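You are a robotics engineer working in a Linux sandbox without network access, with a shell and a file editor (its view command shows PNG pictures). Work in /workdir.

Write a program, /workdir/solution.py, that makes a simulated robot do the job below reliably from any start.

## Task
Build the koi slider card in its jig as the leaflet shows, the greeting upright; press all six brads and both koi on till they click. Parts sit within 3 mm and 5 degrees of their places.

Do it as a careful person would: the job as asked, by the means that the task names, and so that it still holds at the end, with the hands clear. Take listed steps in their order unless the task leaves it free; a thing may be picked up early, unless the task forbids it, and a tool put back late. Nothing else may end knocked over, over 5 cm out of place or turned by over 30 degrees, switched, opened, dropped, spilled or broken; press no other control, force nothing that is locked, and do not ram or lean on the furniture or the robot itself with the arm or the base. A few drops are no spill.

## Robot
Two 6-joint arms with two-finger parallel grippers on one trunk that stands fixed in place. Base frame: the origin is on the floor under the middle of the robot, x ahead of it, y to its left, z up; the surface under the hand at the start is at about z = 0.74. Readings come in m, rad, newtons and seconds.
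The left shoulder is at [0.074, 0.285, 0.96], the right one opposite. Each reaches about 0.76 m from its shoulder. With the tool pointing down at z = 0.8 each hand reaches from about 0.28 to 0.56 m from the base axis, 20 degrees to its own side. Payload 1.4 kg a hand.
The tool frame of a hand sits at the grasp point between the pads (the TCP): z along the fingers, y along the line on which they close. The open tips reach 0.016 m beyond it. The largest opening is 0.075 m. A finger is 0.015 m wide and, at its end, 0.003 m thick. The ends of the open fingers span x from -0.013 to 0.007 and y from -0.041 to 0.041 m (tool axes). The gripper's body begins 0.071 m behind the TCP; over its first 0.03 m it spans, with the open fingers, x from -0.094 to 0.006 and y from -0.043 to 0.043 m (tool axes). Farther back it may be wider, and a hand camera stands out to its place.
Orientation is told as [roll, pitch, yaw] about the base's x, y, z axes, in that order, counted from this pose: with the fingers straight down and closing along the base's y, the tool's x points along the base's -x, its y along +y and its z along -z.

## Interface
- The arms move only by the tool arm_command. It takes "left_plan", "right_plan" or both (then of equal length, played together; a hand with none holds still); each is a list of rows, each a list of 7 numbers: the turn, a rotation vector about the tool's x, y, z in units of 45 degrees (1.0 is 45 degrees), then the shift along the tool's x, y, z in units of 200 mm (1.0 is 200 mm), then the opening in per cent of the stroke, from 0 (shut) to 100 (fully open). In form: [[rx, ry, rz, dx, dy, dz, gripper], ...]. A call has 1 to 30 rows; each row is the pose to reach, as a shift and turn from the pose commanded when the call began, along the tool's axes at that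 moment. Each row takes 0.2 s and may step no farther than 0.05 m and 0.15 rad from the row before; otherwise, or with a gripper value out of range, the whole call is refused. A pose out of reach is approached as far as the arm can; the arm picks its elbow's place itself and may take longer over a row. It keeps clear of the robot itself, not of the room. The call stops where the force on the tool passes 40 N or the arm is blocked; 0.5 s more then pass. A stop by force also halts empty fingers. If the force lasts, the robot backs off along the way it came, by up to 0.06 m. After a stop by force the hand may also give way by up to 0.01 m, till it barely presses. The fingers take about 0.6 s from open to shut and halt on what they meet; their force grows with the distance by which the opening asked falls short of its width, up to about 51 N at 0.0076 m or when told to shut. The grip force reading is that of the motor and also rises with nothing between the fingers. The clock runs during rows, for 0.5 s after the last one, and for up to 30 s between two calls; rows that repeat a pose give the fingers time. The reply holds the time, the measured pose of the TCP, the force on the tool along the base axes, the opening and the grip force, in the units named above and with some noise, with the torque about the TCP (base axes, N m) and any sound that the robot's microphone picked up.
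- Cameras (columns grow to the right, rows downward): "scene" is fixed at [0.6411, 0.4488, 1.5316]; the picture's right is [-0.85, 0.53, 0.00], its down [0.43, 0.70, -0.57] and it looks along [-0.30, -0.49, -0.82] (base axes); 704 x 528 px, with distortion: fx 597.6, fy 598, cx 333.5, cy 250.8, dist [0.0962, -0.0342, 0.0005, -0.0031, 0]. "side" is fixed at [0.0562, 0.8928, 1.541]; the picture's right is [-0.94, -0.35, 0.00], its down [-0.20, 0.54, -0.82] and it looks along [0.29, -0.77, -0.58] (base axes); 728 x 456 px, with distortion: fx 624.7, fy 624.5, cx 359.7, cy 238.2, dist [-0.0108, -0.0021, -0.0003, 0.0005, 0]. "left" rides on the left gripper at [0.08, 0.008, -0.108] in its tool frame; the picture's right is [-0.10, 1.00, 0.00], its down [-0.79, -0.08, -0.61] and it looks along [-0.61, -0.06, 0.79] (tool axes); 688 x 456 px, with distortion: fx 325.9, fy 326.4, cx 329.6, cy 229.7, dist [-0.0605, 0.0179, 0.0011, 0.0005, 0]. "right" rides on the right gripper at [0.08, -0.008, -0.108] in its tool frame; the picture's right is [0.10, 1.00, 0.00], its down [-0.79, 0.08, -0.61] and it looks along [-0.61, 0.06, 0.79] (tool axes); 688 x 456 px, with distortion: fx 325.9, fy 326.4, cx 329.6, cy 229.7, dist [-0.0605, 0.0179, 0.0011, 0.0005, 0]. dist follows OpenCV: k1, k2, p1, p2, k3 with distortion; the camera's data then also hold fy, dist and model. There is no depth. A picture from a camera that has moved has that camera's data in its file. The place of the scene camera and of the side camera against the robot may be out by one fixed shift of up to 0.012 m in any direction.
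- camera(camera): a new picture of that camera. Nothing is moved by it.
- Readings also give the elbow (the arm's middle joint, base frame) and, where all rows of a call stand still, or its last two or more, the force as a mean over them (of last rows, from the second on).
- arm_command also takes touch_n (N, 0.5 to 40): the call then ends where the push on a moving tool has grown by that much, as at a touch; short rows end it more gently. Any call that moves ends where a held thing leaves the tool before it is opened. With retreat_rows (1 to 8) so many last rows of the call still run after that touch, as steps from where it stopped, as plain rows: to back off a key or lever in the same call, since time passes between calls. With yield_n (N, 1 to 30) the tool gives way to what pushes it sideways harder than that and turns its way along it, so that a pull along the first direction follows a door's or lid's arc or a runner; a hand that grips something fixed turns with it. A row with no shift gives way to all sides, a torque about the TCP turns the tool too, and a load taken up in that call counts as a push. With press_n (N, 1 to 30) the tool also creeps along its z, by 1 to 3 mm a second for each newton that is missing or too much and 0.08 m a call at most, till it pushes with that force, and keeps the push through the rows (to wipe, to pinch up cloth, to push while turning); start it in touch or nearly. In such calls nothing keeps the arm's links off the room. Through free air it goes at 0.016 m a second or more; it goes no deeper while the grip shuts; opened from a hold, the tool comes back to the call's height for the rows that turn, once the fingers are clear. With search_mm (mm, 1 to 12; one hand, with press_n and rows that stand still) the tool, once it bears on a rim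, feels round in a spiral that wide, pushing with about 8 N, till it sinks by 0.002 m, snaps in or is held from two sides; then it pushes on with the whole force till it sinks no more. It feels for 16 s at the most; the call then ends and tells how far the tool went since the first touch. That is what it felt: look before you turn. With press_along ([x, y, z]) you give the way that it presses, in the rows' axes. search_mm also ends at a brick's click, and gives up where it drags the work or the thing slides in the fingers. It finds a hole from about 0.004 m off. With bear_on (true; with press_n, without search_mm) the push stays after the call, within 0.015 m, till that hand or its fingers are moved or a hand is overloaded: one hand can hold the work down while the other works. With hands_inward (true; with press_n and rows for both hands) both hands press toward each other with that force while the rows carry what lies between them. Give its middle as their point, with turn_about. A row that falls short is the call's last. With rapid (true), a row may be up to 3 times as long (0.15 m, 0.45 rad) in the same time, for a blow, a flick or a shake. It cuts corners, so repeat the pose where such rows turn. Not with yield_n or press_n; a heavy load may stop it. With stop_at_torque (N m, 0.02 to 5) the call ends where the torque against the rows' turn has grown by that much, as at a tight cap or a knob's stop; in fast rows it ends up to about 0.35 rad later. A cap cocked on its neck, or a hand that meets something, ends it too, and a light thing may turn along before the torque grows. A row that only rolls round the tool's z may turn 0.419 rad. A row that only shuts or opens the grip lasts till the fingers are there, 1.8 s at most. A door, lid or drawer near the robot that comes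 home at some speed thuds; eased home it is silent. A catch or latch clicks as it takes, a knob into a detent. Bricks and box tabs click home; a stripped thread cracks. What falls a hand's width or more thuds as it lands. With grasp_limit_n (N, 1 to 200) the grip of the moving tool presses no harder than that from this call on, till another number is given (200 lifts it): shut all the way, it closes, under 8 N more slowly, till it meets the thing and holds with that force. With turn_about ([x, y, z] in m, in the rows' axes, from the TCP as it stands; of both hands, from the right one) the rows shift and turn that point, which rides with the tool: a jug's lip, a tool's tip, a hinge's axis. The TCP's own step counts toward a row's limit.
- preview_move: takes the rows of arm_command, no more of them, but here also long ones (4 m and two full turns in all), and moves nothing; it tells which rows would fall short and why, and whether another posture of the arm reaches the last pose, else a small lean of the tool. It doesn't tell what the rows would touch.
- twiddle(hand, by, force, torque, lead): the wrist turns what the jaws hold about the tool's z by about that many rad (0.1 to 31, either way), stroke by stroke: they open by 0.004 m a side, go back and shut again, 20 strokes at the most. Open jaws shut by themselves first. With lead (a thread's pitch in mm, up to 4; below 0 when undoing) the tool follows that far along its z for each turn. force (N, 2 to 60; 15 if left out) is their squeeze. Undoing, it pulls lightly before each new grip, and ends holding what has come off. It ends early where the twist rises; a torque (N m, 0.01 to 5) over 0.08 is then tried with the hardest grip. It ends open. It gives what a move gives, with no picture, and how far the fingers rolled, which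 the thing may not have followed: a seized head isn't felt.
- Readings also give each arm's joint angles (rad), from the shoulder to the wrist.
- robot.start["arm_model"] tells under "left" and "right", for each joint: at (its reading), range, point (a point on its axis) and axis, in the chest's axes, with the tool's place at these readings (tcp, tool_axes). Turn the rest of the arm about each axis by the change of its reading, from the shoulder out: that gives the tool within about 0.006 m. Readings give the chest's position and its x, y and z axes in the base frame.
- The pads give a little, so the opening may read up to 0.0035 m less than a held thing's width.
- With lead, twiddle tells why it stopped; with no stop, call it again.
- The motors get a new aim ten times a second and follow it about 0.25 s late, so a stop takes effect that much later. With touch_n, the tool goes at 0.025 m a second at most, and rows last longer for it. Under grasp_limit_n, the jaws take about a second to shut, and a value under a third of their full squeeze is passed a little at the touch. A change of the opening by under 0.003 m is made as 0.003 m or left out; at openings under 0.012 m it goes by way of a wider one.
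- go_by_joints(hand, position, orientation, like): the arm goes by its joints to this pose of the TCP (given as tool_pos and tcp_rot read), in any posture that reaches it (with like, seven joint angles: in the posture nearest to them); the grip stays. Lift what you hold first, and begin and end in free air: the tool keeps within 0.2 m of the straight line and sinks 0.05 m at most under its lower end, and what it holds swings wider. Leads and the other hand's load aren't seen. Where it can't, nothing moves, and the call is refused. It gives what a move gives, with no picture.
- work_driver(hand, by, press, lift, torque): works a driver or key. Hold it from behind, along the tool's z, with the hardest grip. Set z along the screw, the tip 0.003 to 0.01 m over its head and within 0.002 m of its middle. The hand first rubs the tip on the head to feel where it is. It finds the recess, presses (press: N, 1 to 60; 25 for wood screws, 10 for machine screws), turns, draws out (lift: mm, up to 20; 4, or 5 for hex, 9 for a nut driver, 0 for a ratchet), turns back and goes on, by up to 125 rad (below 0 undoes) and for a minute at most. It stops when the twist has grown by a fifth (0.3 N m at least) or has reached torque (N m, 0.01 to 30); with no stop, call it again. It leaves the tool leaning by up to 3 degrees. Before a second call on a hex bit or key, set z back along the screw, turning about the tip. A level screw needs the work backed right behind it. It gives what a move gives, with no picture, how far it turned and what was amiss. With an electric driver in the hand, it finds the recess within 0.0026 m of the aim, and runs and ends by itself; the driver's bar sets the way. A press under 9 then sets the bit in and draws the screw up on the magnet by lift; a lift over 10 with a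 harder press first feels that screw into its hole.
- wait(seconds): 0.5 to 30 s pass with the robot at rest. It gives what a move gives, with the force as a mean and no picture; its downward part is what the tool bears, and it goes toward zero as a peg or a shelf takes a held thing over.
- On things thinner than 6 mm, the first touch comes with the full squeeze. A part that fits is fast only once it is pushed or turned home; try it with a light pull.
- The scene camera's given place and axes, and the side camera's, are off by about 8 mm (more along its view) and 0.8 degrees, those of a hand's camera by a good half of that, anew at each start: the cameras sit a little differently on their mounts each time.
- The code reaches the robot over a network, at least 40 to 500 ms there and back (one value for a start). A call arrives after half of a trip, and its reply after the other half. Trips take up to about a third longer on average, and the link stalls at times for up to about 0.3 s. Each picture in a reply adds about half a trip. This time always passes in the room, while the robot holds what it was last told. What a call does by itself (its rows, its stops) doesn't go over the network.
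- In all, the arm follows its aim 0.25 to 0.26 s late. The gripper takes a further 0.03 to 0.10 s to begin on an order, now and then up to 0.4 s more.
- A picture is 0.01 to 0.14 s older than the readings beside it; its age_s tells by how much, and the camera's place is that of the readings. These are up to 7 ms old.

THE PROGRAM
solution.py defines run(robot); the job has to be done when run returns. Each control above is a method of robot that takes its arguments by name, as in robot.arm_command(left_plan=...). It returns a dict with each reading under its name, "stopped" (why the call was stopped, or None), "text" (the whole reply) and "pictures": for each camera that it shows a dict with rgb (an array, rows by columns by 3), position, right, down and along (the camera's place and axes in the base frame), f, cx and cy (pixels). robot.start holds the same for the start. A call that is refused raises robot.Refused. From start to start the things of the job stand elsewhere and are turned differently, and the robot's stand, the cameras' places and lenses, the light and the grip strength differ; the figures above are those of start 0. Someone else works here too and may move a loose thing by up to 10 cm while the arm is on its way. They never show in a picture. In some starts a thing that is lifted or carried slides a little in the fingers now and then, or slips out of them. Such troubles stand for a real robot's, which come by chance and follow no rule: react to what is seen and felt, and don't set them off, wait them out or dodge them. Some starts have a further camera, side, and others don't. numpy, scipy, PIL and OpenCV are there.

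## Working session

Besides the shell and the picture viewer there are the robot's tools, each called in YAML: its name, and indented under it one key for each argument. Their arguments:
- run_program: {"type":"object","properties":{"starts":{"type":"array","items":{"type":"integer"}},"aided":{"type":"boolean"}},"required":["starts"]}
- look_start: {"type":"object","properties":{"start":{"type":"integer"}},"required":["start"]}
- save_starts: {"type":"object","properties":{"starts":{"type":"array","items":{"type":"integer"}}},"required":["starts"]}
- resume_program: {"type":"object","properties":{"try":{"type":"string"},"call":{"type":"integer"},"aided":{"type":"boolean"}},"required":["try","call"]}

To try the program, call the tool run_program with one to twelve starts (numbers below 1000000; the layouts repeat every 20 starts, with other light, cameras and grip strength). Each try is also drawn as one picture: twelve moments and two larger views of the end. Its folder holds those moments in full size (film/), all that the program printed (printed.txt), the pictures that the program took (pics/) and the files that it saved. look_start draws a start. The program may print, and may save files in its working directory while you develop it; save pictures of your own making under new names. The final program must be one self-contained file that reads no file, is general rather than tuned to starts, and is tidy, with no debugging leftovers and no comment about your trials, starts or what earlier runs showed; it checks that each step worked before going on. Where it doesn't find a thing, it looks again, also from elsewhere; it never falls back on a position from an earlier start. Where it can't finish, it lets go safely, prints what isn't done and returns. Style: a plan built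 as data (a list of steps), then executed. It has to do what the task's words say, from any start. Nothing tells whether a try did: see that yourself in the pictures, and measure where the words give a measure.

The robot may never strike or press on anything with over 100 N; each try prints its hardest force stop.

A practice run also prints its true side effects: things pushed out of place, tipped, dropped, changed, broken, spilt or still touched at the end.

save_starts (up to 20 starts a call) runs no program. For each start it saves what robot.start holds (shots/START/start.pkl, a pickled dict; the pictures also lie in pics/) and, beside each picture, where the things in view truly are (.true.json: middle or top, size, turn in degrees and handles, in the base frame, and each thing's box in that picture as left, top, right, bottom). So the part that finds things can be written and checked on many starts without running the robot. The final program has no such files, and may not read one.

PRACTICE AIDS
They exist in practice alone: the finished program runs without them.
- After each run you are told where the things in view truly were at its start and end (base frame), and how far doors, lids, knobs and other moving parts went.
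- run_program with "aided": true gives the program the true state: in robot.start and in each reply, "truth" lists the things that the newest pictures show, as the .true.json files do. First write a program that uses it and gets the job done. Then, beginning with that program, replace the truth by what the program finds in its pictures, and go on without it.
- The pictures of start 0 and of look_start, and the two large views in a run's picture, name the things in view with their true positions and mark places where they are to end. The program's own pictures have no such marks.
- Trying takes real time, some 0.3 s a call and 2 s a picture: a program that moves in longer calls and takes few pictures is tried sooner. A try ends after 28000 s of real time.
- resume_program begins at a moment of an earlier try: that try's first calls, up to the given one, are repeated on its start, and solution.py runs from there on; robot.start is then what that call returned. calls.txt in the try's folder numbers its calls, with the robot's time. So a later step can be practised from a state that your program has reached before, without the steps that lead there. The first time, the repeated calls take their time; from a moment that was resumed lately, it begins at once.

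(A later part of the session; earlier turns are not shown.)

```bash
cd /workdir; grep -v " cam " runs/018_start0/log.txt | cut -c1-230
```

```text
  3   grip 75 width 75.0 force 0.0
  7   update missing ['strip', 'lily pad', 'koi', 'brad']
  9   update missing ['strip', 'lily pad', 'koi', 'brad']
 11   update missing ['strip', 'lily pad', 'koi', 'brad']
 13   update missing ['strip', 'lily pad', 'koi', 'brad']
 15   update missing ['strip', 'lily pad', 'koi', 'brad']
 17   update missing ['strip', 'lily pad', 'koi', 'brad']
 19   update missing ['strip', 'lily pad', 'koi', 'brad']
 21   update missing ['strip', 'lily pad', 'koi', 'brad']
 23   update missing ['strip', 'lily pad', 'koi', 'brad']
 26   grip 75 width 75.0 force 0.0
 30   update missing ['brad']
 32   update missing ['brad']
 34   update missing []
 36   update missing []
 38   update missing []
 40   update missing []
 42   update missing []
 44   update missing []
 46   update missing []
 46    known mint band [-15.2, 245.3, 10.0, -0.0, 0.0, 0.4] 61 TRUE-est [0.2, -0.3, 0.0] {'yaw': -90.0, 'tilt': 0}
 46    known teal band [-90.6, 246.0, 10.0, 0.0, 0.0, 0.1] 86 TRUE-est [0.6, -1.0, -0.0] {'yaw': -90.0, 'tilt': 0}
 46    known blue band [61.0, 245.0, 10.1, 0.0, -0.0, -0.1] 48 TRUE-est [-1.0, -0.0, -0.1] {'yaw': -90.0, 'tilt': 0}
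 46    known banner [-160.9, 245.4, 10.3, 0.0, -0.0, 0.1] 108 TRUE-est [0.9, -0.4, -0.3] {'yaw': -90.0, 'tilt': 0}
 46    known slider [-104.1, 19.3, -0.1, -0.0, -0.0, 0.0] 88 TRUE-est [0.1, -0.3, 0.1] {'yaw': -130.0, 'tilt': 0}
 46    known slider [-105.1, 70.3, -0.1, -0.0, -0.0, 0.0] 90 TRUE-est [0.1, -0.3, 0.1] {'yaw': 57.0, 'tilt': 0}
 46    known brad [-42.4, -120.0, 0.0, -0.0, -0.0, 0.0] 59 
 46    known brad [111.1, 94.5, -9.0, 0.0, -0.0, 0.0] 62 TRUE-est [-0.1, -0.5, 0.0] {'yaw': -145.0, 'tilt': 0}
 46    known brad [-174.4, -81.3, 0.0, -0.0, -0.0, -0.0] 60 TRUE-est [0.4, -0.7, -0.0] {'yaw': -117.0, 'tilt': 0}
 46    known brad [-96.7, -118.8, -0.0, -0.0, 0.0, 0.0] 56 TRUE-est [-0.3, -0.2, 0.0] {'yaw': -125.0, 'tilt': 0}
 46    known brad [-219.9, 2.4, -9.0, 0.0, 0.0, 0.0] 59 
 46    known strip [-23.8, -245.5, 10.3, -0.1, -0.0, -0.1] 52 TRUE-est [-0.2, 0.5, 0.2] {'yaw': -90.0, 'tilt': 0}
 46    known strip [24.3, -245.5, 10.1, -0.0, -0.0, 0.0] 102 TRUE-est [-0.3, 0.5, 0.4] {'yaw': -90.0, 'tilt': 0}
 46    known strip [72.6, -245.4, 10.0, -0.0, -0.0, -0.0] 63 TRUE-est [-0.6, 0.4, 0.5] {'yaw': -90.0, 'tilt': 0}
 46    known lily pad [-160.2, -190.4, 10.0, 0.0, 0.0, -0.0] 127 TRUE-est [0.2, 0.4, -0.0] {'yaw': -90.0, 'tilt': 0}
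 46    known lily pad [-160.2, -291.1, 10.0, -0.0, 0.0, 0.0] 127 TRUE-est [0.2, 1.1, -0.0] {'yaw': -90.0, 'tilt': 0}
 46    known koi [-90.0, -291.5, 8.0, 0.0, 0.0, 0.6] 120 TRUE-est [0.0, 1.5, -0.0] {'yaw': -90.0, 'tilt': 0}
 46    known koi [-90.1, -190.8, 8.0, -0.0, 0.0, 1.0] 97 TRUE-est [0.2, 0.8, -0.0] {'yaw': -90.0, 'tilt': 0}
 46    known brad [-214.0, -364.0, -0.0, -0.0, -0.0, 0.0] 59 
 46 ##### step 0 strip on the far pins
 46 === strip right at [24.3, -245.5, 10.1, -0.0, -0.0, 0.0] spin 0 hold [0.0, -2.9, 15.4, 0.0, 10.0, -90.0] seat [44.0, 0.0, 3.0, 0.0, 0.0, 0.0] 2.0s
 48   fit strip seen 91 sup 0.91 [24.6, -245.9, 10.0, -0.0, -0.0, -0.1] moved [0.2, -0.3, 0.0, 0.1, -0.0, -2.2] TRUE-est [-0.6, 0.9, 0.5] {'yaw': -90.0, 'tilt': 0}
 54   lower True calls 6 miss [0.6, -0.3, 0.6, -0.5, 0.4, -0.9] trim [0.2, -0.2, -0.8]
 55   fit strip seen 89 sup 0.92 [24.5, -245.7, 10.1, -0.0, -0.0, -0.0] moved [-0.1, 0.2, 0.1, 0.1, -0.0, 0.9] TRUE-est [-0.5, 0.7, 0.4] {'yaw': -90.0, 'tilt': 0}
 59   lower True calls 4 miss [0.4, 0.4, 0.6, 2.3, -4.2, 2.6] trim [-0.9, 0.5, -2.6]
 60   grip 0 width 15.1 force 30.0
 61   fit strip seen 55 sup 0.95 [24.0, -245.7, 10.1, -0.0, -0.0, -0.0] moved [-0.5, 0.0, 0.0, 0.2, -0.0, -0.1] TRUE-est [-0.0, 0.7, 0.4] {'yaw': -90.0, 'tilt': 0}
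 65   fit strip seen 40 sup 1.00 [43.3, -1.3, 45.9, 0.4, -0.1, 0.5] moved [0.0, 0.0, 0.1, 1.5, -0.1, 0.2] TRUE-est [-0.3, 1.3, 1.5] {'yaw': -90.0, 'tilt': 0}
 70   lower True calls 5 miss [-0.1, -0.2, -0.1, 3.4, 4.1, 0.8] trim [-0.2, 0.3, -2.4]
 71   fit strip seen 40 sup 0.97 [44.4, -0.3, 26.1, -0.1, -0.3, -0.1] moved [-0.0, 0.0, 0.1, 0.7, -0.1, 0.5] TRUE-est [-0.3, 1.3, 1.4] {'yaw': -90.0, 'tilt': 1}
 81   lower False calls 10 miss [-0.4, 0.6, 0.2, 1.5, -1.8, 2.7] trim [0.1, -0.3, -1.3]
 90     F [0.0, -0.9, 5.7] tool [45.5, -2.6, 32.0] lag [1.6, 0.8, 15.6]
 90   sink left 12.1 calls 9 miss [-1.6, -0.6, -12.1, -4.6, 9.8, 1.2] F [0.0, -0.9, 5.7]
 91   fit strip seen 40 sup 1.00 [45.1, 1.3, 18.0, 0.4, -0.5, -0.0] moved [0.0, -0.0, 0.1, -0.1, -0.6, 1.3] TRUE-est [-0.1, 1.7, 1.5] {'yaw': -90.0, 'tilt': 1}
 92   grip 21 width 21.1 force 0.0
 94   grip 75 width 75.0 force 0.0
 95   fit strip seen 74 sup 0.55 [46.5, 0.1, 3.2, 0.3, 0.2, 0.1] moved [2.5, 0.1, 0.2, 5.5, 4.0, 1.5] TRUE-est [4.4, 2.9, 6.3] {'yaw': -90.0, 'tilt': 71}
 95 ##### step 1 strip on the middle pins
 95 === strip right at [-23.8, -245.5, 10.3, -0.1, -0.0, -0.1] spin 0 hold [0.0, -1.3, 15.7, 0.0, -10.0, 90.0] seat [0.0, 0.0, 3.0, 0.0, 0.0, 0.0] 1.2s
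 98   fit strip seen 72 sup 0.85 [-24.2, -244.6, 10.1, -0.1, -0.0, 0.0] moved [-0.4, 0.7, 0.1, -0.1, 0.0, 1.6] TRUE-est [0.2, -0.4, 0.4] {'yaw': -90.0, 'tilt': 0}
 98   fit strip seen 66 sup 0.70 [-24.9, -230.9, 0.1, -0.1, -0.0, -0.3] moved [-0.9, 6.9, 0.1, 0.3, 0.0, -2.8] TRUE-est [0.9, -14.1, 10.4] {'yaw': -90.0, 'tilt': 0}
 98   fit strip seen 0 sup 0.00 [-24.3, -231.1, -9.0, -0.1, -0.0, -0.1] moved [0.0, 0.0, 0.0, 0.0, 0.0, 0.0] TRUE-est [0.3, -13.9, 19.5] {'yaw': -90.0, 'tilt': 0}
101   lower True calls 3 miss [-1.2, 0.6, -0.5, 2.8, 4.6, 0.4] trim [0.2, -0.1, -1.7]
102   fit strip seen 73 sup 0.86 [-24.1, -244.1, 10.1, -0.1, -0.0, 0.0] moved [0.1, 0.5, 0.1, -0.1, 0.0, 0.2] TRUE-est [0.1, -0.9, 0.4] {'yaw': -90.0, 'tilt': 0}
106   lower True calls 4 miss [-0.1, -0.4, -0.4, -0.8, -2.3, -0.5] trim [-0.0, 0.7, -1.9]
107   grip 0 width 15.1 force 30.4
108   fit strip seen 40 sup 0.88 [-25.0, -243.7, 10.2, -0.1, -0.0, -0.2] moved [-0.9, 0.5, 0.1, -0.1, -0.0, -4.1] TRUE-est [-0.0, -1.3, 0.3] {'yaw': -90.0, 'tilt': 0}
112   fit strip seen 40 sup 0.95 [-0.1, -0.2, 47.6, 0.2, 0.4, 0.1] moved [0.0, 0.1, 0.2, -3.0, -0.1, 0.3] TRUE-est [0.1, -1.7, 0.9] {'yaw': -90.0, 'tilt': 0}
123   lower True calls 11 miss [0.0, -0.7, -0.1, -1.8, 0.3, 4.4] trim [0.6, 1.1, 0.2]
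124   fit strip seen 40 sup 1.00 [-0.1, 1.0, 26.2, -0.2, -0.0, -0.3] moved [-0.0, 0.2, 0.4, -5.7, 0.2, -1.1] TRUE-est [0.1, -2.0, 1.3] {'yaw': -90.0, 'tilt': 0}
127   lower True calls 3 miss [-0.2, 0.1, -0.1, -1.1, -1.2, -0.4] trim [0.1, 0.0, -1.7]
135   sink left 0.3 calls 8 miss [-0.3, -0.2, -0.3, -1.1, -1.3, -0.4] F [-0.4, 0.1, 1.6]
136   fit strip seen 38 sup 0.63 [-0.3, 1.2, 7.3, 0.2, 0.0, 0.1] moved [0.1, 0.0, -0.0, 0.2, -0.1, 0.5] TRUE-est [-0.7, -2.2, 0.2] {'yaw': -90.0, 'tilt': 1}
137   grip 21 width 21.1 force 0.0
139   grip 75 width 74.5 force 0.0
140   fit strip seen 68 sup 0.76 [-0.5, -0.1, 3.2, -0.2, -0.1, 0.0] moved [-0.5, -0.1, 0.2, -3.7, -1.2, 0.3] TRUE-est [-0.5, -0.9, 0.3] {'yaw': -90.0, 'tilt': 0}
140 ##### step 2 strip on the near pins
140 === strip right at [72.6, -245.4, 10.0, -0.0, -0.0, -0.0] spin 0 hold [0.0, 0.8, 15.0, 0.0, 0.0, 90.0] seat [-44.0, 0.0, 3.0, 0.0, 0.0, 0.0] 1.0s
143   fit strip seen 87 sup 0.82 [72.1, -245.2, 10.0, -0.0, -0.0, -0.1] moved [-0.5, 0.2, 0.0, -0.1, 0.0, -1.6] TRUE-est [-0.1, 0.2, 0.5] {'yaw': -90.0, 'tilt': 0}
143   fit strip seen 81 sup 0.64 [71.6, -234.0, -0.0, -0.0, -0.0, -0.3] moved [-0.9, 6.1, -0.0, -0.3, 0.0, -5.5] TRUE-est [0.4, -11.0, 10.5] {'yaw': -90.0, 'tilt': 0}
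143   fit strip seen 0 sup 0.00 [72.4, -235.2, -9.0, -0.0, -0.0, -0.0] moved [0.0, 0.0, 0.0, 0.0, 0.0, 0.0] TRUE-est [-0.4, -9.8, 19.5] {'yaw': -90.0, 'tilt': 0}
146   lower True calls 3 miss [-0.0, 0.6, -0.4, -1.3, -0.2, 1.8] trim [0.2, -0.3, -2.1]
147   fit strip seen 101 sup 0.83 [72.3, -245.3, 10.2, 0.0, -0.0, -0.1] moved [0.1, -0.1, 0.1, 0.1, 0.0, 0.5] TRUE-est [-0.3, 0.3, 0.3] {'yaw': -90.0, 'tilt': 0}
153   lower True calls 6 miss [0.1, 0.3, 0.3, -1.5, 0.1, -0.2] trim [0.2, 0.9, -1.6]
154   grip 0 width 15.2 force 30.1
155   fit strip seen 55 sup 0.84 [71.1, -244.8, 10.3, 0.0, -0.0, 0.0] moved [-1.1, 0.5, 0.1, 0.0, 0.0, 1.4] TRUE-est [-0.1, -0.2, 0.2] {'yaw': -90.0, 'tilt': 0}
159   fit strip seen 39 sup 1.00 [-44.9, -1.2, 44.7, -0.1, 0.6, -0.2] moved [0.0, 0.0, 0.1, -1.3, 0.2, -0.8] TRUE-est [-0.1, -0.8, 0.8] {'yaw': -90.0, 'tilt': 0}
165   lower True calls 6 miss [-0.3, -0.3, -0.5, 1.1, 1.1, -1.1] trim [0.5, 0.7, -1.3]
166   fit strip seen 54 sup 0.81 [-43.9, 0.1, 26.5, -0.0, 0.0, -0.1] moved [-0.0, -0.1, 0.1, -0.4, 0.2, -0.5] TRUE-est [-0.1, -1.1, -0.0] {'yaw': -90.0, 'tilt': 0}
169   lower True calls 3 miss [-0.2, -0.0, 0.5, 1.1, -2.1, 1.1] trim [0.4, 0.6, -1.5]
176   sink left 0.6 calls 7 miss [-0.3, -0.5, -0.6, 1.1, 3.8, -0.0] F [0.1, 0.0, 1.1]
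177   fit strip seen 38 sup 0.66 [-43.6, 0.3, 7.6, -0.1, -0.3, -0.1] moved [-0.0, 0.1, 0.0, 0.7, 0.6, -0.7] TRUE-est [-0.4, -0.3, 0.9] {'yaw': -90.0, 'tilt': 1}
178   grip 21 width 21.2 force 0.0
180   grip 75 width 74.9 force 0.1
181   fit strip seen 71 sup 0.66 [-43.8, -0.1, 3.3, 0.1, 0.0, -0.2] moved [0.2, -0.1, 0.3, 0.9, 0.5, -3.0] TRUE-est [-0.2, -0.9, 0.2] {'yaw': -90.0, 'tilt': 0}
181 ##### step 3 slider in the far lane
181 === slider right at [-104.1, 19.3, -0.1, -0.0, -0.0, 0.0] spin -45 hold [0.0, 0.8, 21.5, 0.0, 0.0, 90.0] seat [22.0, 0.0, 3.0, 0.0, 0.0, 45.0] 0.6s
184   fit slider seen 84 sup 0.00 [-104.1, 19.3, 0.0, 0.0, -0.0, -45.0] moved [0.0, 0.0, 0.0, 0.0, 0.0, 0.0] 
184   fit slider seen 44 sup 0.00 [-101.1, 22.7, -9.0, 0.0, -0.0, -45.0] moved [0.0, 0.0, 0.0, 0.0, 0.0, 0.0] 
184   update missing ['slider']
184 PRINT the slider is not where it was
184 === slider right at [-105.0, 71.0, -0.1, -0.0, -0.0, 0.0] spin 135 hold [0.0, -0.8, 21.5, 0.0, 0.0, -90.0] seat [22.0, 0.0, 3.0, 0.0, 0.0, -135.0] 0.4s
187   fit slider seen 86 sup 1.00 [-105.1, 70.4, -0.1, 0.0, 0.0, 135.0] moved [-0.1, -0.6, -0.1, -0.2, 0.1, -0.0] TRUE-est [0.1, -0.4, 0.1] {'yaw': 57.0, 'tilt': 0}
191   lower True calls 4 miss [-0.5, -0.1, 0.5, 1.3, -1.5, 1.0] trim [0.7, 0.5, -2.0]
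192   fit slider seen 78 sup 0.95 [-105.0, 70.4, -0.1, 0.0, 0.0, 135.0] moved [0.1, 0.0, -0.0, -0.2, 0.1, -0.0] TRUE-est [0.0, -0.4, 0.1] {'yaw': 57.0, 'tilt': 0}
197   lower True calls 5 miss [-0.3, 0.3, 0.5, 1.1, -5.0, 4.1] trim [0.9, -0.2, -1.2]
198   grip 0 width 8.6 force 34.9
199   fit slider seen 57 sup 0.91 [-104.9, 71.8, -0.0, 0.0, 0.0, 135.0] moved [0.2, 1.4, 0.1, -0.0, 0.0, -0.0] TRUE-est [-0.1, -0.8, 1.0] {'yaw': 59.0, 'tilt': 1}
203   fit slider seen 45 sup 0.96 [21.5, 1.0, 43.6, -0.1, -0.0, -135.0] moved [0.0, -0.1, 0.2, -1.0, -0.2, -0.0] TRUE-est [0.5, -1.0, 1.4] {'yaw': 149.0, 'tilt': 0}
211   lower True calls 8 miss [0.2, 0.0, 0.4, -1.0, -1.8, -0.5] trim [0.3, 0.0, -2.8]
212   fit slider seen 49 sup 0.76 [22.0, -0.2, 14.0, -0.1, -0.1, -135.1] moved [-0.0, 0.1, 0.1, 0.1, -0.1, -0.0] TRUE-est [-0.0, -0.8, 2.0] {'yaw': 149.0, 'tilt': 0}
222   lower False calls 10 miss [0.5, 0.6, 1.0, 0.5, -1.1, 3.2] trim [0.5, 0.5, 1.2]
226   sink left -0.8 calls 4 miss [-0.5, -0.3, 0.8, -3.0, 0.9, 2.1] F [0.3, -0.8, -0.4]
227   fit slider seen 48 sup 0.42 [22.4, 0.0, 2.8, -0.0, 0.2, -135.1] moved [-0.1, 0.0, 0.0, -0.0, -0.0, -0.0] TRUE-est [0.6, -1.0, 1.2] {'yaw': 149.0, 'tilt': 0}
228   grip 15 width 14.6 force 0.1
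230   grip 75 width 75.0 force 0.1
231   fit slider seen 62 sup 0.90 [21.8, -0.9, 1.7, 0.3, 0.0, -135.0] moved [-0.2, -0.9, -1.3, -3.6, -4.5, -0.0] TRUE-est [0.3, -1.1, 1.3] {'yaw': 150.0, 'tilt': 0}
231 ##### step 4 slider in the near lane
234   grip 75 width 75.0 force 0.0
236   update missing []
238   update missing []
240   update missing []
242   update missing []
244   update missing []
246   update missing []
248   update missing []
250   update missing []
252   update missing []
254   update missing []
257   grip 75 width 75.0 force 0.0
259   update missing []
261   update missing []
263   update missing []
265   update missing []
267   update missing []
269   update missing []
271   update missing []
273   update missing []
275   update missing []
277   update missing []
277    known mint band [-15.0, 245.5, 10.0, -0.0, -0.0, -0.0] 93 TRUE-est [-0.0, -0.5, -0.0] {'yaw': -90.0, 'tilt': 0}
277    known teal band [-90.3, 245.9, 10.0, 0.1, 0.0, 0.2] 59 TRUE-est [0.3, -0.9, 0.0] {'yaw': -90.0, 'tilt': 0}
277    known blue band [60.0, 245.6, 10.0, 0.1, -0.1, 0.2] 69 TRUE-est [0.0, -0.6, -0.0] {'yaw': -90.0, 'tilt': 0}
277    known banner [-160.6, 245.4, 10.3, 0.0, -0.0, 0.1] 107 TRUE-est [0.6, -0.4, -0.3] {'yaw': -90.0, 'tilt': 0}
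277    known brad [-42.3, -119.7, 0.0, -0.0, -0.0, 0.0] 59 
277    known brad [111.6, 94.8, -9.0, 0.0, 0.0, 0.0] 62 TRUE-est [-0.6, -0.8, -0.0] {'yaw': -145.0, 'tilt': 0}
277    known brad [-174.4, -80.9, 0.0, -0.0, -0.0, 0.0] 60 TRUE-est [0.4, -1.1, -0.0] {'yaw': -117.0, 'tilt': 0}
277    known brad [-96.6, -118.5, -0.0, -0.0, -0.0, -0.0] 56 TRUE-est [-0.4, -0.5, 0.0] {'yaw': -125.0, 'tilt': 0}
277    known brad [-219.8, 2.8, -9.0, 0.0, -0.0, 0.0] 59 
277    known lily pad [-160.2, -190.1, 10.1, 0.0, 0.0, -0.0] 111 TRUE-est [0.2, 0.1, -0.1] {'yaw': -90.0, 'tilt': 0}
277    known lily pad [-160.2, -290.8, 10.0, -0.0, 0.0, 0.0] 127 TRUE-est [0.2, 0.8, -0.0] {'yaw': -90.0, 'tilt': 0}
277    known koi [-90.0, -291.3, 8.0, -0.0, -0.0, 0.5] 118 TRUE-est [0.0, 1.4, -0.1] {'yaw': -90.0, 'tilt': 0}
277    known koi [-90.0, -190.5, 8.0, -0.0, 0.0, 0.2] 96 TRUE-est [0.0, 0.5, -0.0] {'yaw': -90.0, 'tilt': 0}
277    known brad [-214.0, -364.0, -0.0, 0.0, -0.0, 0.0] 59 
277    known slider [-103.5, -78.6, -0.0, -0.0, 0.0, -0.0] 55 TRUE-est [0.5, -0.4, 0.0] {'yaw': -139.0, 'tilt': 0}
277 === slider right at [-103.5, -78.6, -0.0, -0.0, 0.0, -0.0] spin 120 hold [0.0, -0.8, 21.5, 0.0, 0.0, -90.0] seat [-22.0, 0.0, 3.0, 0.0, 0.0, 45.0] 0.3s
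279   fit slider seen 84 sup 1.00 [-103.5, -78.5, -0.1, 0.0, -0.0, 120.0] moved [0.1, 0.1, -0.1, -0.1, 0.2, -0.0] TRUE-est [0.5, -0.5, 0.1] {'yaw': -139.0, 'tilt': 0}
283   lower True calls 4 miss [-0.2, -0.2, -0.1, 1.3, 3.5, -2.0] trim [-0.2, 1.2, -1.3]
284   fit slider seen 77 sup 0.97 [-103.4, -78.6, -0.2, 0.1, -0.0, 120.0] moved [0.1, -0.1, -0.1, -0.1, 0.2, -0.0] TRUE-est [0.4, -0.4, 0.2] {'yaw': -139.0, 'tilt': 0}
293   lower True calls 9 miss [0.2, -0.3, 0.3, -1.8, 2.1, 3.7] trim [1.3, 0.7, 2.6]
294   grip 0 width 8.6 force 34.7
295   fit slider seen 59 sup 0.97 [-102.6, -76.9, -0.2, 0.1, -0.0, 120.0] moved [0.9, 1.6, 0.1, -0.0, 0.0, -0.0] TRUE-est [-0.4, -1.1, 2.2] {'yaw': -139.0, 'tilt': 0}
299   fit slider seen 39 sup 0.92 [-20.9, 1.0, 47.8, -0.4, -0.7, 45.2] moved [-0.3, 0.0, 0.1, -0.1, 0.5, -0.0] TRUE-est [-1.0, 1.0, 2.2] {'yaw': 147.0, 'tilt': 1}
310   lower True calls 11 miss [-0.1, 0.0, 0.4, -0.4, -2.1, -0.4] trim [-0.1, 0.9, -1.3]
311   fit slider seen 49 sup 0.90 [-22.0, 0.1, 13.9, 0.1, -0.0, 45.0] moved [-0.0, 0.1, 0.3, 0.6, 1.0, -0.0] TRUE-est [-1.0, 0.9, 2.1] {'yaw': 147.0, 'tilt': 0}
320   lower True calls 9 miss [-0.3, -0.1, -0.5, 1.2, 3.0, -1.0] trim [1.0, 1.6, 2.1]
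325   sink left -0.6 calls 5 miss [-1.0, -0.3, 0.6, -0.9, 5.0, -1.1] F [-2.2, -0.7, 0.1]
< truncated lines 168-182 >
...0.1, -0.2, -0.4] moved [-0.3, -0.5, 0.4, 0.8, -0.1, -7.1] TRUE-est [-0.0, -0.1, 1.6] {'yaw': -91.0, 'tilt': 1}
354   lower True calls 6 miss [-0.7, 0.8, -0.4, 2.0, 2.3, 0.8] trim [-1.1, -1.0, -3.5]
355   fit mint band seen 40 sup 0.70 [44.8, -0.4, 27.0, -0.1, -0.2, 0.1] moved [0.0, 0.1, 0.3, -0.2, -0.7, 1.7] TRUE-est [-0.8, -0.6, 1.0] {'yaw': -91.0, 'tilt': 1}
365   lower False calls 10 miss [0.3, -0.3, 1.6, -0.1, 3.1, -1.0] trim [-0.0, -0.3, 1.9]
373   sink left 10.7 calls 8 miss [-1.9, 1.4, -10.7, 10.1, 4.9, -0.1] F [-0.6, 1.8, 3.0]
374   fit mint band seen 40 sup 0.68 [45.6, -1.8, 19.7, -0.7, -0.3, 0.1] moved [0.0, -0.0, 0.2, -0.5, -0.6, 1.0] TRUE-est [-0.6, -0.2, 1.3] {'yaw': -91.0, 'tilt': 1}
375   grip 47 width 46.6 force 0.0
377   grip 75 width 74.5 force 0.0
378   fit mint band seen 74 sup 0.80 [44.4, 0.9, 7.3, -0.1, 0.1, -0.2] moved [0.4, 0.9, 0.3, -2.6, 1.3, -3.2] TRUE-est [-1.4, -1.9, 8.7] {'yaw': -90.0, 'tilt': 25}
378 ##### step 6 teal band on the middle strip
378 === teal band left at [-90.3, 245.9, 10.0, 0.1, 0.0, 0.2] spin 0 hold [0.0, 32.6, 15.9, 0.0, -20.0, -90.0] seat [0.0, 0.0, 7.0, 0.0, 0.0, 0.0] 2.2s
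381   fit teal band seen 98 sup 0.73 [-90.6, 245.7, 10.2, 0.0, 0.0, 0.1] moved [-0.3, -0.2, 0.2, -0.7, 0.0, -2.5] TRUE-est [0.6, -0.7, -0.2] {'yaw': -90.0, 'tilt': 0}
381   fit teal band seen 81 sup 0.35 [-91.5, 225.5, -0.0, 0.1, 0.0, -1.3] moved [-0.7, -9.1, -0.0, 0.5, 0.0, -25.6] TRUE-est [1.5, 19.5, 10.0] {'yaw': -90.0, 'tilt': 0}
381   fit teal band seen 0 sup 0.00 [-91.3, 224.4, -9.0, 0.1, 0.0, 0.2] moved [0.0, 0.0, 0.0, 0.0, 0.0, 0.0] TRUE-est [1.3, 20.6, 19.0] {'yaw': -90.0, 'tilt': 0}
384   lower True calls 3 miss [-0.1, -0.0, 0.3, 4.0, -0.9, -0.8] trim [-0.7, 0.4, -1.0]
385   fit teal band seen 103 sup 0.74 [-90.4, 245.8, 10.4, 0.0, 0.0, 0.1] moved [0.2, 0.1, 0.2, -0.6, 0.1, -0.2] TRUE-est [0.4, -0.8, -0.4] {'yaw': -90.0, 'tilt': 0}
389   lower True calls 4 miss [0.1, 0.2, 0.0, 1.4, -1.5, 1.4] trim [-1.3, 0.5, -1.7]
390   grip 0 width 40.9 force 29.6
391   fit teal band seen 95 sup 0.73 [-90.4, 245.9, 10.6, 0.0, 0.0, 0.1] moved [-0.0, 0.1, 0.1, 0.2, 0.0, 0.3] TRUE-est [0.4, -0.9, -0.6] {'yaw': -90.0, 'tilt': 0}
395   fit teal band seen 92 sup 0.96 [-0.0, 2.7, 47.2, -0.1, -0.1, 0.1] moved [0.0, 0.1, 0.4, -1.9, -0.7, -0.3] TRUE-est [0.0, -0.7, -0.2] {'yaw': -90.0, 'tilt': 0}
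401   lower True calls 6 miss [0.4, -0.3, -0.1, -2.0, -2.4, 2.8] trim [-0.7, -0.6, -1.6]
402   fit teal band seen 93 sup 0.80 [-0.3, 0.9, 26.6, 0.3, 0.1, -0.2] moved [0.1, 0.4, 0.2, 5.6, 1.3, -1.6] TRUE-est [-0.7, -0.9, -0.6] {'yaw': -90.0, 'tilt': 0}
412   lower False calls 10 miss [-0.4, -0.6, 0.4, 0.5, -0.4, 1.1] trim [0.2, -1.6, 0.2]
421   sink left 3.6 calls 9 miss [-1.3, 1.7, -3.6, 3.4, 9.8, -1.1] F [0.2, 0.1, 4.9]
422   fit teal band seen 92 sup 0.66 [1.4, -1.8, 17.6, 0.2, -0.6, 0.1] moved [0.1, 0.2, 0.0, 7.8, 0.1, -0.1] TRUE-est [-0.4, -1.2, -0.6] {'yaw': -90.0, 'tilt': 1}
423   grip 47 width 46.9 force 0.1
425   grip 75 width 74.9 force 0.0
426   fit teal band seen 56 sup 0.36 [2.1, -0.0, 5.4, -0.0, -0.0, 0.0] moved [2.1, -0.0, -1.6, -0.1, -0.5, 0.1] TRUE-est [1.9, -3.0, 9.6] {'yaw': -90.0, 'tilt': 24}
426 ##### step 7 blue band on the near strip
426 === blue band left at [60.0, 245.6, 10.0, 0.1, -0.1, 0.2] spin 0 hold [0.0, 30.3, 15.7, 0.0, -10.0, -90.0] seat [-44.0, 0.0, 7.0, 0.0, 0.0, 0.0] 2.3s
429   fit blue band seen 95 sup 0.79 [60.3, 246.9, 10.5, 0.1, -0.1, 0.0] moved [0.3, 1.3, 0.5, -0.3, 0.1, -3.5] TRUE-est [-0.3, -1.9, -0.5] {'yaw': -90.0, 'tilt': 0}
429   fit blue band seen 83 sup 0.37 [58.2, 239.6, -0.0, 0.1, -0.1, 0.1] moved [-1.4, 2.8, -0.0, 0.0, 0.0, -2.8] TRUE-est [1.8, 5.4, 10.0] {'yaw': -90.0, 'tilt': 0}
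429   fit blue band seen 0 sup 0.00 [59.3, 228.8, -9.0, 0.1, -0.1, 0.2] moved [0.0, 0.0, 0.0, 0.0, 0.0, 0.0] TRUE-est [0.7, 16.2, 19.0] {'yaw': -90.0, 'tilt': 0}
433   lower True calls 4 miss [-0.7, 0.7, -0.1, -0.4, 1.7, 3.3] trim [1.1, 1.0, -2.2]
434   fit blue band seen 99 sup 0.82 [60.3, 247.0, 10.9, 0.1, -0.1, 0.0] moved [0.1, 0.2, 0.4, -0.1, 0.1, 0.1] TRUE-est [-0.3, -2.0, -0.9] {'yaw': -90.0, 'tilt': 0}
444   lower True calls 10 miss [0.1, -0.4, 0.6, -2.7, -0.6, -5.0] trim [1.8, -0.7, 2.1]
445   grip 0 width 41.0 force 29.5
446   fit blue band seen 88 sup 0.76 [60.9, 245.0, 11.2, 0.1, -0.1, -0.2] moved [0.6, -2.1, 0.3, 0.2, 0.1, -3.2] TRUE-est [0.1, 0.0, -0.2] {'yaw': -90.0, 'tilt': 0}
450   fit blue band seen 88 sup 0.80 [-42.6, 0.0, 48.5, 0.1, -0.1, 0.2] moved [-0.0, 0.1, 0.1, 1.0, -0.3, 0.3] TRUE-est [-0.3, -0.0, 0.5] {'yaw': -90.0, 'tilt': 0}
461   lower True calls 11 miss [-0.5, 0.2, -0.7, 4.1, -3.5, -0.2] trim [1.8, -0.8, 1.9]
462   fit blue band seen 89 sup 0.62 [-43.6, -0.2, 26.9, -0.2, 0.1, 0.0] moved [0.0, 0.0, 0.0, 0.2, -0.9, 0.6] TRUE-est [-0.4, -0.8, 0.1] {'yaw': -90.0, 'tilt': 0}
465   lower True calls 3 miss [-0.5, -0.0, -0.4, 1.9, 4.2, -0.1] trim [0.7, -0.2, -1.0]
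471   sink left 0.6 calls 6 miss [-0.6, -0.2, -0.6, 1.9, 4.2, -0.1] F [-5.6, 5.7, 0.2]
472   fit blue band seen 81 sup 0.85 [-43.3, 0.1, 9.9, -0.1, -0.3, 0.0] moved [0.0, 0.0, 0.1, 0.7, -0.4, 0.2] TRUE-est [-0.7, -1.1, 0.1] {'yaw': -90.0, 'tilt': 0}
473   grip 47 width 47.0 force 0.1
475   grip 75 width 75.0 force 0.1
476   fit blue band seen 96 sup 0.80 [-43.7, 0.3, 7.9, 0.0, 0.1, -0.1] moved [0.3, 0.3, 0.9, 0.6, 2.3, -1.8] TRUE-est [-0.3, -1.3, -0.9] {'yaw': -90.0, 'tilt': 0}
476 ##### step 8 lily pad on the far left pin
476 === lily pad right at [-160.2, -190.1, 10.1, 0.0, 0.0, -0.0] spin 0 hold [-5.1, -3.0, 15.6, 0.0, -30.0, 30.0] seat [44.0, 74.0, 10.0, 0.0, 0.0, 0.0] 1.7s
480   fit lily pad seen 111 sup 0.85 [-160.4, -189.0, 10.0, 0.0, 0.0, -0.0] moved [-0.3, 1.1, 0.0, 0.0, -0.1, -0.0] TRUE-est [0.4, -1.0, -0.0] {'yaw': -90.0, 'tilt': 0}
480   fit lily pad seen 111 sup 0.84 [-158.7, -187.8, 8.4, 0.1, -0.0, -0.0] moved [-0.7, 0.9, 0.4, 0.3, -0.6, -0.0] TRUE-est [-1.3, -2.2, 1.6] {'yaw': -90.0, 'tilt': 0}
480   fit lily pad seen 82 sup 0.43 [-147.9, -181.2, 0.0, 0.0, 0.0, -0.0] moved [1.4, 2.2, 0.0, -0.0, 0.1, 0.0] TRUE-est [-12.1, -8.8, 9.9] {'yaw': -90.0, 'tilt': 0}
480   fit lily pad seen 0 sup 0.00 [-139.6, -177.3, -9.0, 0.0, 0.0, -0.0] moved [0.0, 0.0, 0.0, 0.0, 0.0, 0.0] 
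488   lower True calls 8 miss [0.6, -0.2, 0.2, 1.5, -3.3, -2.0] trim [0.3, 1.3, 2.2]
489   fit lily pad seen 127 sup 0.87 [-160.6, -189.7, 10.0, 0.0, 0.0, -0.0] moved [-0.1, -0.7, -0.0, -0.1, 0.0, -0.0] TRUE-est [0.6, -0.3, -0.0] {'yaw': -90.0, 'tilt': 0}
496   lower True calls 7 miss [0.1, 0.2, -0.2, -2.9, -0.3, 4.7] trim [1.3, 0.7, 2.2]
497   grip 0 width 32.8 force 27.9
498   fit lily pad seen 72 sup 0.81 [-161.0, -189.3, 10.0, 0.0, 0.0, -0.0] moved [-0.5, 0.4, -0.0, 0.2, 0.3, 0.0] TRUE-est [0.0, -0.7, 1.0] {'yaw': -90.0, 'tilt': 1}
502   fit lily pad seen 73 sup 0.95 [45.5, 73.5, 48.7, 0.4, -0.1, 0.2] moved [-0.0, 0.0, 0.0, 2.9, 4.5, 0.0] TRUE-est [0.5, -1.5, 1.3] {'yaw': -90.0, 'tilt': 1}
512   lower True calls 10 miss [0.2, 0.1, 0.1, -1.6, -2.3, 1.2] trim [-0.4, 1.4, 0.8]
513   fit lily pad seen 73 sup 0.99 [43.8, 74.0, 25.9, 0.2, 0.2, -0.1] moved [-0.0, 0.1, 0.0, 1.3, 1.3, 0.0] TRUE-est [0.2, 0.0, 1.1] {'yaw': -90.0, 'tilt': 0}
519   lower True calls 6 miss [0.1, -0.3, 0.5, 0.6, -2.7, 1.2] trim [0.1, 1.4, -0.9]
526   sink left 0.8 calls 7 miss [-0.4, -0.8, -0.8, -1.7, -0.7, 2.7] F [0.3, 0.3, 2.7]
527   fit lily pad seen 73 sup 0.88 [44.3, 74.8, 12.6, 0.1, 0.0, -0.2] moved [-0.1, 0.0, -0.0, 0.4, -0.1, 0.0] TRUE-est [0.7, -0.8, 1.4] {'yaw': -90.0, 'tilt': 0}
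528   grip 38.6 width 38.8 force 0.1
530   grip 75 width 74.6 force 0.0
531   fit lily pad seen 111 sup 0.98 [43.5, 74.1, 10.3, -0.1, -2.0, 0.0] moved [-0.5, 0.1, 0.3, -1.8, -34.3, 0.0] TRUE-est [1.6, -0.1, 0.7] {'yaw': -90.0, 'tilt': 4}
531 ##### step 9 lily pad on the far right pin
531 === lily pad right at [-160.2, -290.8, 10.0, -0.0, 0.0, 0.0] spin 0 hold [0.2, -0.8, 15.0, 0.0, 0.0, -75.0] seat [44.0, -74.0, 10.0, 0.0, 0.0, 0.0] 1.1s
534   fit lily pad seen 127 sup 0.97 [-160.2, -290.5, 10.0, -0.0, 0.0, 0.0] moved [0.0, 0.4, -0.0, 0.0, 0.0, 0.0] TRUE-est [0.2, 0.5, 0.0] {'yaw': -90.0, 'tilt': 0}
542   lower True calls 8 miss [0.2, 0.2, -0.2, -4.0, 0.5, 1.6] trim [0.3, 0.3, 3.2]
543   fit lily pad seen 127 sup 0.96 [-160.1, -290.6, 10.0, -0.0, 0.0, 0.0] moved [0.0, -0.1, -0.0, -0.0, -0.0, 0.0] TRUE-est [0.1, 0.6, 0.0] {'yaw': -90.0, 'tilt': 0}
547   lower True calls 4 miss [-0.3, -0.1, 0.2, 2.8, 1.4, -0.3] trim [-0.2, 0.9, 0.0]
548   grip 0 width 32.9 force 28.9
549   fit lily pad seen 85 sup 0.99 [-161.0, -291.2, 10.0, -0.0, 0.0, 0.0] moved [-0.8, -0.7, 0.1, -0.2, 0.1, -0.0] TRUE-est [-0.1, 1.2, 1.0] {'yaw': -89.0, 'tilt': 1}
553   fit lily pad seen 68 sup 0.93 [44.0, -74.5, 48.2, -0.1, -0.3, 0.1] moved [-0.0, 0.1, 0.1, -3.0, 1.7, -0.0] TRUE-est [-1.0, -0.5, 0.8] {'yaw': -89.0, 'tilt': 1}
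561   lower True calls 8 miss [-0.7, -0.5, -0.0, -1.7, -2.4, -0.3] trim [1.5, 1.4, 3.1]
562   fit lily pad seen 68 sup 0.99 [44.4, -73.3, 25.9, 0.1, 0.3, -0.0] moved [-0.0, -0.0, 0.0, -0.8, 2.4, -0.0] TRUE-est [-0.4, -0.7, 1.1] {'yaw': -89.0, 'tilt': 1}
569   lower True calls 7 miss [0.2, -0.2, -0.1, -0.9, 2.1, -2.5] trim [2.0, 1.1, 6.0]
579   sink left 1.6 calls 10 miss [-1.1, -0.8, -1.6, -3.7, 11.4, -1.8] F [0.8, -0.5, 3.1]
580   fit lily pad seen 68 sup 0.97 [45.4, -73.0, 15.5, 0.1, -0.6, 0.2] moved [-0.0, 0.1, 0.1, -3.1, 1.3, 0.0] TRUE-est [-0.4, 0.0, 0.5] {'yaw': -89.0, 'tilt': 0}
581   grip 38.6 width 38.8 force 0.0
583   grip 75 width 74.9 force 0.0
584   fit lily pad seen 111 sup 1.00 [44.5, -73.2, 11.0, -0.1, -0.5, 0.0] moved [0.5, 0.8, 1.0, -2.4, -8.8, -0.0] TRUE-est [-0.5, -0.8, -0.0] {'yaw': -89.0, 'tilt': 3}
584 ##### step 10 banner on the near pins
584 === banner left at [-160.6, 245.4, 10.3, 0.0, -0.0, 0.1] spin 0 hold [0.0, 16.3, 15.7, 0.0, -10.0, -90.0] seat [-44.0, 0.0, 10.0, 0.0, 0.0, 0.0] 1.3s
588   fit banner seen 83 sup 0.83 [-160.6, 245.5, 10.1, 0.0, -0.0, -0.1] moved [-0.0, 0.3, 0.1, 0.1, 0.0, -3.7] TRUE-est [0.6, -0.5, -0.1] {'yaw': -90.0, 'tilt': 0}
588   fit banner seen 94 sup 0.51 [-161.9, 231.7, 0.0, 0.0, -0.0, -0.0] moved [-0.8, -5.5, 0.0, -0.2, 0.1, -2.6] TRUE-est [1.9, 13.3, 10.0] {'yaw': -90.0, 'tilt': 0}
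588   fit banner seen 0 sup 0.00 [-161.5, 230.2, -9.0, 0.0, -0.0, 0.1] moved [0.0, 0.0, 0.0, 0.0, 0.0, 0.0] TRUE-est [1.5, 14.8, 19.0] {'yaw': -90.0, 'tilt': 0}
591   lower True calls 3 miss [-0.3, 0.2, -0.1, 2.8, 0.9, 1.3] trim [0.1, 0.0, -0.8]
592   fit banner seen 84 sup 0.81 [-160.8, 247.1, 10.2, 0.0, -0.0, -0.1] moved [-0.2, 1.6, 0.1, 0.1, 0.0, 0.2] TRUE-est [0.8, -2.1, -0.2] {'yaw': -90.0, 'tilt': 0}
596   lower True calls 4 miss [0.3, 0.2, 0.3, 0.8, 0.6, 4.5] trim [-0.6, 1.3, -1.4]
597   grip 0 width 19.0 force 29.4
598   fit banner seen 73 sup 0.95 [-161.4, 245.9, 10.0, 0.2, -0.0, 0.1] moved [-0.6, -1.2, -0.2, 2.1, 0.0, 2.1] TRUE-est [1.4, -0.9, 1.0] {'yaw': -90.0, 'tilt': 0}
602   fit banner seen 73 sup 0.99 [-43.2, 1.6, 48.9, 0.1, 0.1, 0.2] moved [-0.0, 0.2, 0.3, 6.6, 1.2, -1.6] TRUE-est [0.2, -0.6, -0.9] {'yaw': -90.0, 'tilt': 0}
611   lower True calls 9 miss [-0.0, 0.6, 0.5, -0.0, -0.2, 2.3] trim [-0.3, -0.5, -1.1]
612   fit banner seen 73 sup 0.97 [-44.0, -0.5, 25.8, 0.1, 0.1, -0.3] moved [0.0, 0.1, 0.3, 2.5, 1.4, -2.2] TRUE-est [-1.0, -1.5, -1.8] {'yaw': -90.0, 'tilt': 0}
622   lower False calls 10 miss [-0.0, 1.0, -0.8, 6.4, 3.1, 2.1] trim [-0.7, 0.2, -1.1]
627   sink left 0.3 calls 5 miss [-0.3, -0.3, -0.3, 2.4, 4.3, 0.1] F [0.1, -0.5, 1.1]
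628   fit banner seen 73 sup 1.00 [-43.8, 0.3, 14.9, 0.2, -0.3, -0.1] moved [-0.1, 0.1, 0.1, 5.9, -0.2, -2.5] TRUE-est [-0.2, -1.3, -0.9] {'yaw': -90.0, 'tilt': 1}
629   grip 25 width 25.0 force 0.1
631   grip 75 width 75.0 force 0.0
632   fit banner seen 81 sup 0.94 [-43.5, 0.4, 12.8, 1.0, 0.2, 0.2] moved [0.5, 0.4, 2.8, 16.8, 3.7, 3.1] TRUE-est [-1.5, -1.4, -2.8] {'yaw': -90.0, 'tilt': 0}
632 ##### step 11 brad on the far left pin
632 === brad left at [-174.4, -80.9, 0.0, -0.0, -0.0, 0.0] spin -150 hold [-0.0, -3.6, 18.4, 0.0, -20.0, 90.0] seat [44.0, 74.0, 13.0, 0.0, 0.0, -120.0] 2.1s
635   fit brad seen 59 sup 0.97 [-174.1, -82.1, 0.1, 0.0, -0.0, -150.0] moved [0.4, -1.2, 0.1, -0.0, 0.0, -0.0] TRUE-est [0.1, 0.1, -0.1] {'yaw': -117.0, 'tilt': 0}
639   lower True calls 4 miss [0.2, -0.9, 0.2, -1.1, -4.3, 3.2] trim [0.2, 0.0, -2.2]
640   fit brad seen 59 sup 0.85 [-174.2, -81.5, 0.0, 0.0, -0.0, -150.0] moved [-0.1, 0.6, -0.0, -0.0, -0.0, 0.0] TRUE-est [0.2, -0.5, -0.0] {'yaw': -117.0, 'tilt': 0}
645   lower True calls 5 miss [-0.8, 0.5, 0.3, 1.4, -0.8, -0.5] trim [0.8, 1.3, -3.4]
646   grip 0 width 13.0 force 30.2
647   fit brad seen 28 sup 0.75 [-174.1, -81.7, 0.1, 0.0, -0.0, -150.0] moved [0.1, -0.2, 0.0, -0.0, -0.0, 0.0] TRUE-est [0.1, -0.3, 0.9] {'yaw': -116.0, 'tilt': 0}
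651   fit brad seen 27 sup 0.78 [43.2, 74.5, 42.5, -0.1, 0.1, -120.3] moved [-0.3, -0.1, 0.1, -0.3, -1.2, 0.0] TRUE-est [-1.2, -0.5, 0.5] {'yaw': -87.0, 'tilt': 0}
656   lower True calls 5 miss [-0.5, 0.2, -0.2, -1.2, -0.4, 0.3] trim [0.8, 0.9, -2.7]
657   fit brad seen 25 sup 0.64 [44.8, 73.6, 26.2, -0.0, 0.0, -120.1] moved [0.1, -0.0, 0.1, -0.4, 0.0, 0.0] TRUE-est [-1.8, 0.4, 0.8] {'yaw': -87.0, 'tilt': 0}
665   lower True calls 8 miss [0.1, -0.2, 0.6, -0.4, -0.3, -0.5] trim [-0.3, 1.3, -0.2]
675   sink left 0.9 calls 10 miss [-0.9, 0.9, -0.9, 5.6, 10.0, -0.4] F [0.8, -0.1, 3.2]
676   fit brad seen 28 sup 0.57 [45.0, 73.0, 14.0, 0.7, -0.0, -120.0] moved [-0.1, 0.0, 0.1, -0.6, -0.3, 0.0] TRUE-est [-1.0, 0.9, 1.0] {'yaw': -86.0, 'tilt': 1}
678     F [-0.3, 0.1, 6.6] tool [43.0, 74.9, 31.1] lag [2.0, -1.7, 19.6]
679     F [-1.3, -0.7, 7.5] tool [43.0, 74.5, 30.8] lag [2.0, -2.1, 22.3]
680     F [-0.8, 1.4, 7.7] tool [43.3, 74.4, 30.6] lag [2.3, -2.2, 25.1]
681     F [-2.1, 0.6, 9.5] tool [43.8, 74.9, 30.1] lag [2.8, -1.7, 27.7]
682     F [-2.2, 2.0, 9.4] tool [43.6, 74.6, 29.8] lag [2.6, -2.0, 30.4]
683     F [-3.0, 1.5, 10.2] tool [43.9, 75.0, 29.6] lag [2.9, -1.6, 33.2]
684     F [-6.4, 3.0, 11.9] tool [43.6, 74.9, 29.1] lag [2.6, -1.7, 35.7]
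685     F [-5.2, 3.4, 10.7] tool [43.3, 74.1, 29.0] lag [2.3, -2.5, 38.5]
686     F [-5.6, 2.7, 13.1] tool [44.0, 75.0, 29.0] lag [3.0, -1.6, 41.5]
687     F [-4.5, 2.2, 14.8] tool [43.6, 74.5, 28.9] lag [2.6, -2.1, 44.5]
688     F [-3.4, 2.4, 13.9] tool [43.7, 74.6, 28.5] lag [2.7, -2.0, 47.1]
689     F [-5.9, 3.7, 15.0] tool [43.7, 74.3, 28.1] lag [2.7, -2.3, 49.7]
691   fit brad seen 27 sup 0.56 [45.8, 72.9, 14.6, 0.9, 0.0, -120.0] moved [-0.0, 0.0, 0.1, -0.4, -0.2, -0.0] TRUE-est [-0.8, 0.0, 0.4] {'yaw': -87.0, 'tilt': 1}
692   grip 19 width 19.0 force 0.1
694   grip 75 width 75.0 force 0.0
695   fit brad seen 59 sup 0.58 [45.0, 74.7, 16.0, 0.1, -0.2, -120.0] moved [1.0, 0.7, 3.0, -3.3, -0.3, -0.0] TRUE-est [0.0, -0.7, -1.0] {'yaw': -87.0, 'tilt': 0}
695 ##### step 12 brad on the far right pin
695 === no move brad
695 PRINT not done: Step(kind='brad', where='on the far right pin', seat=(44, -74, 13), click=True)
695 cpu 78 real 745
```

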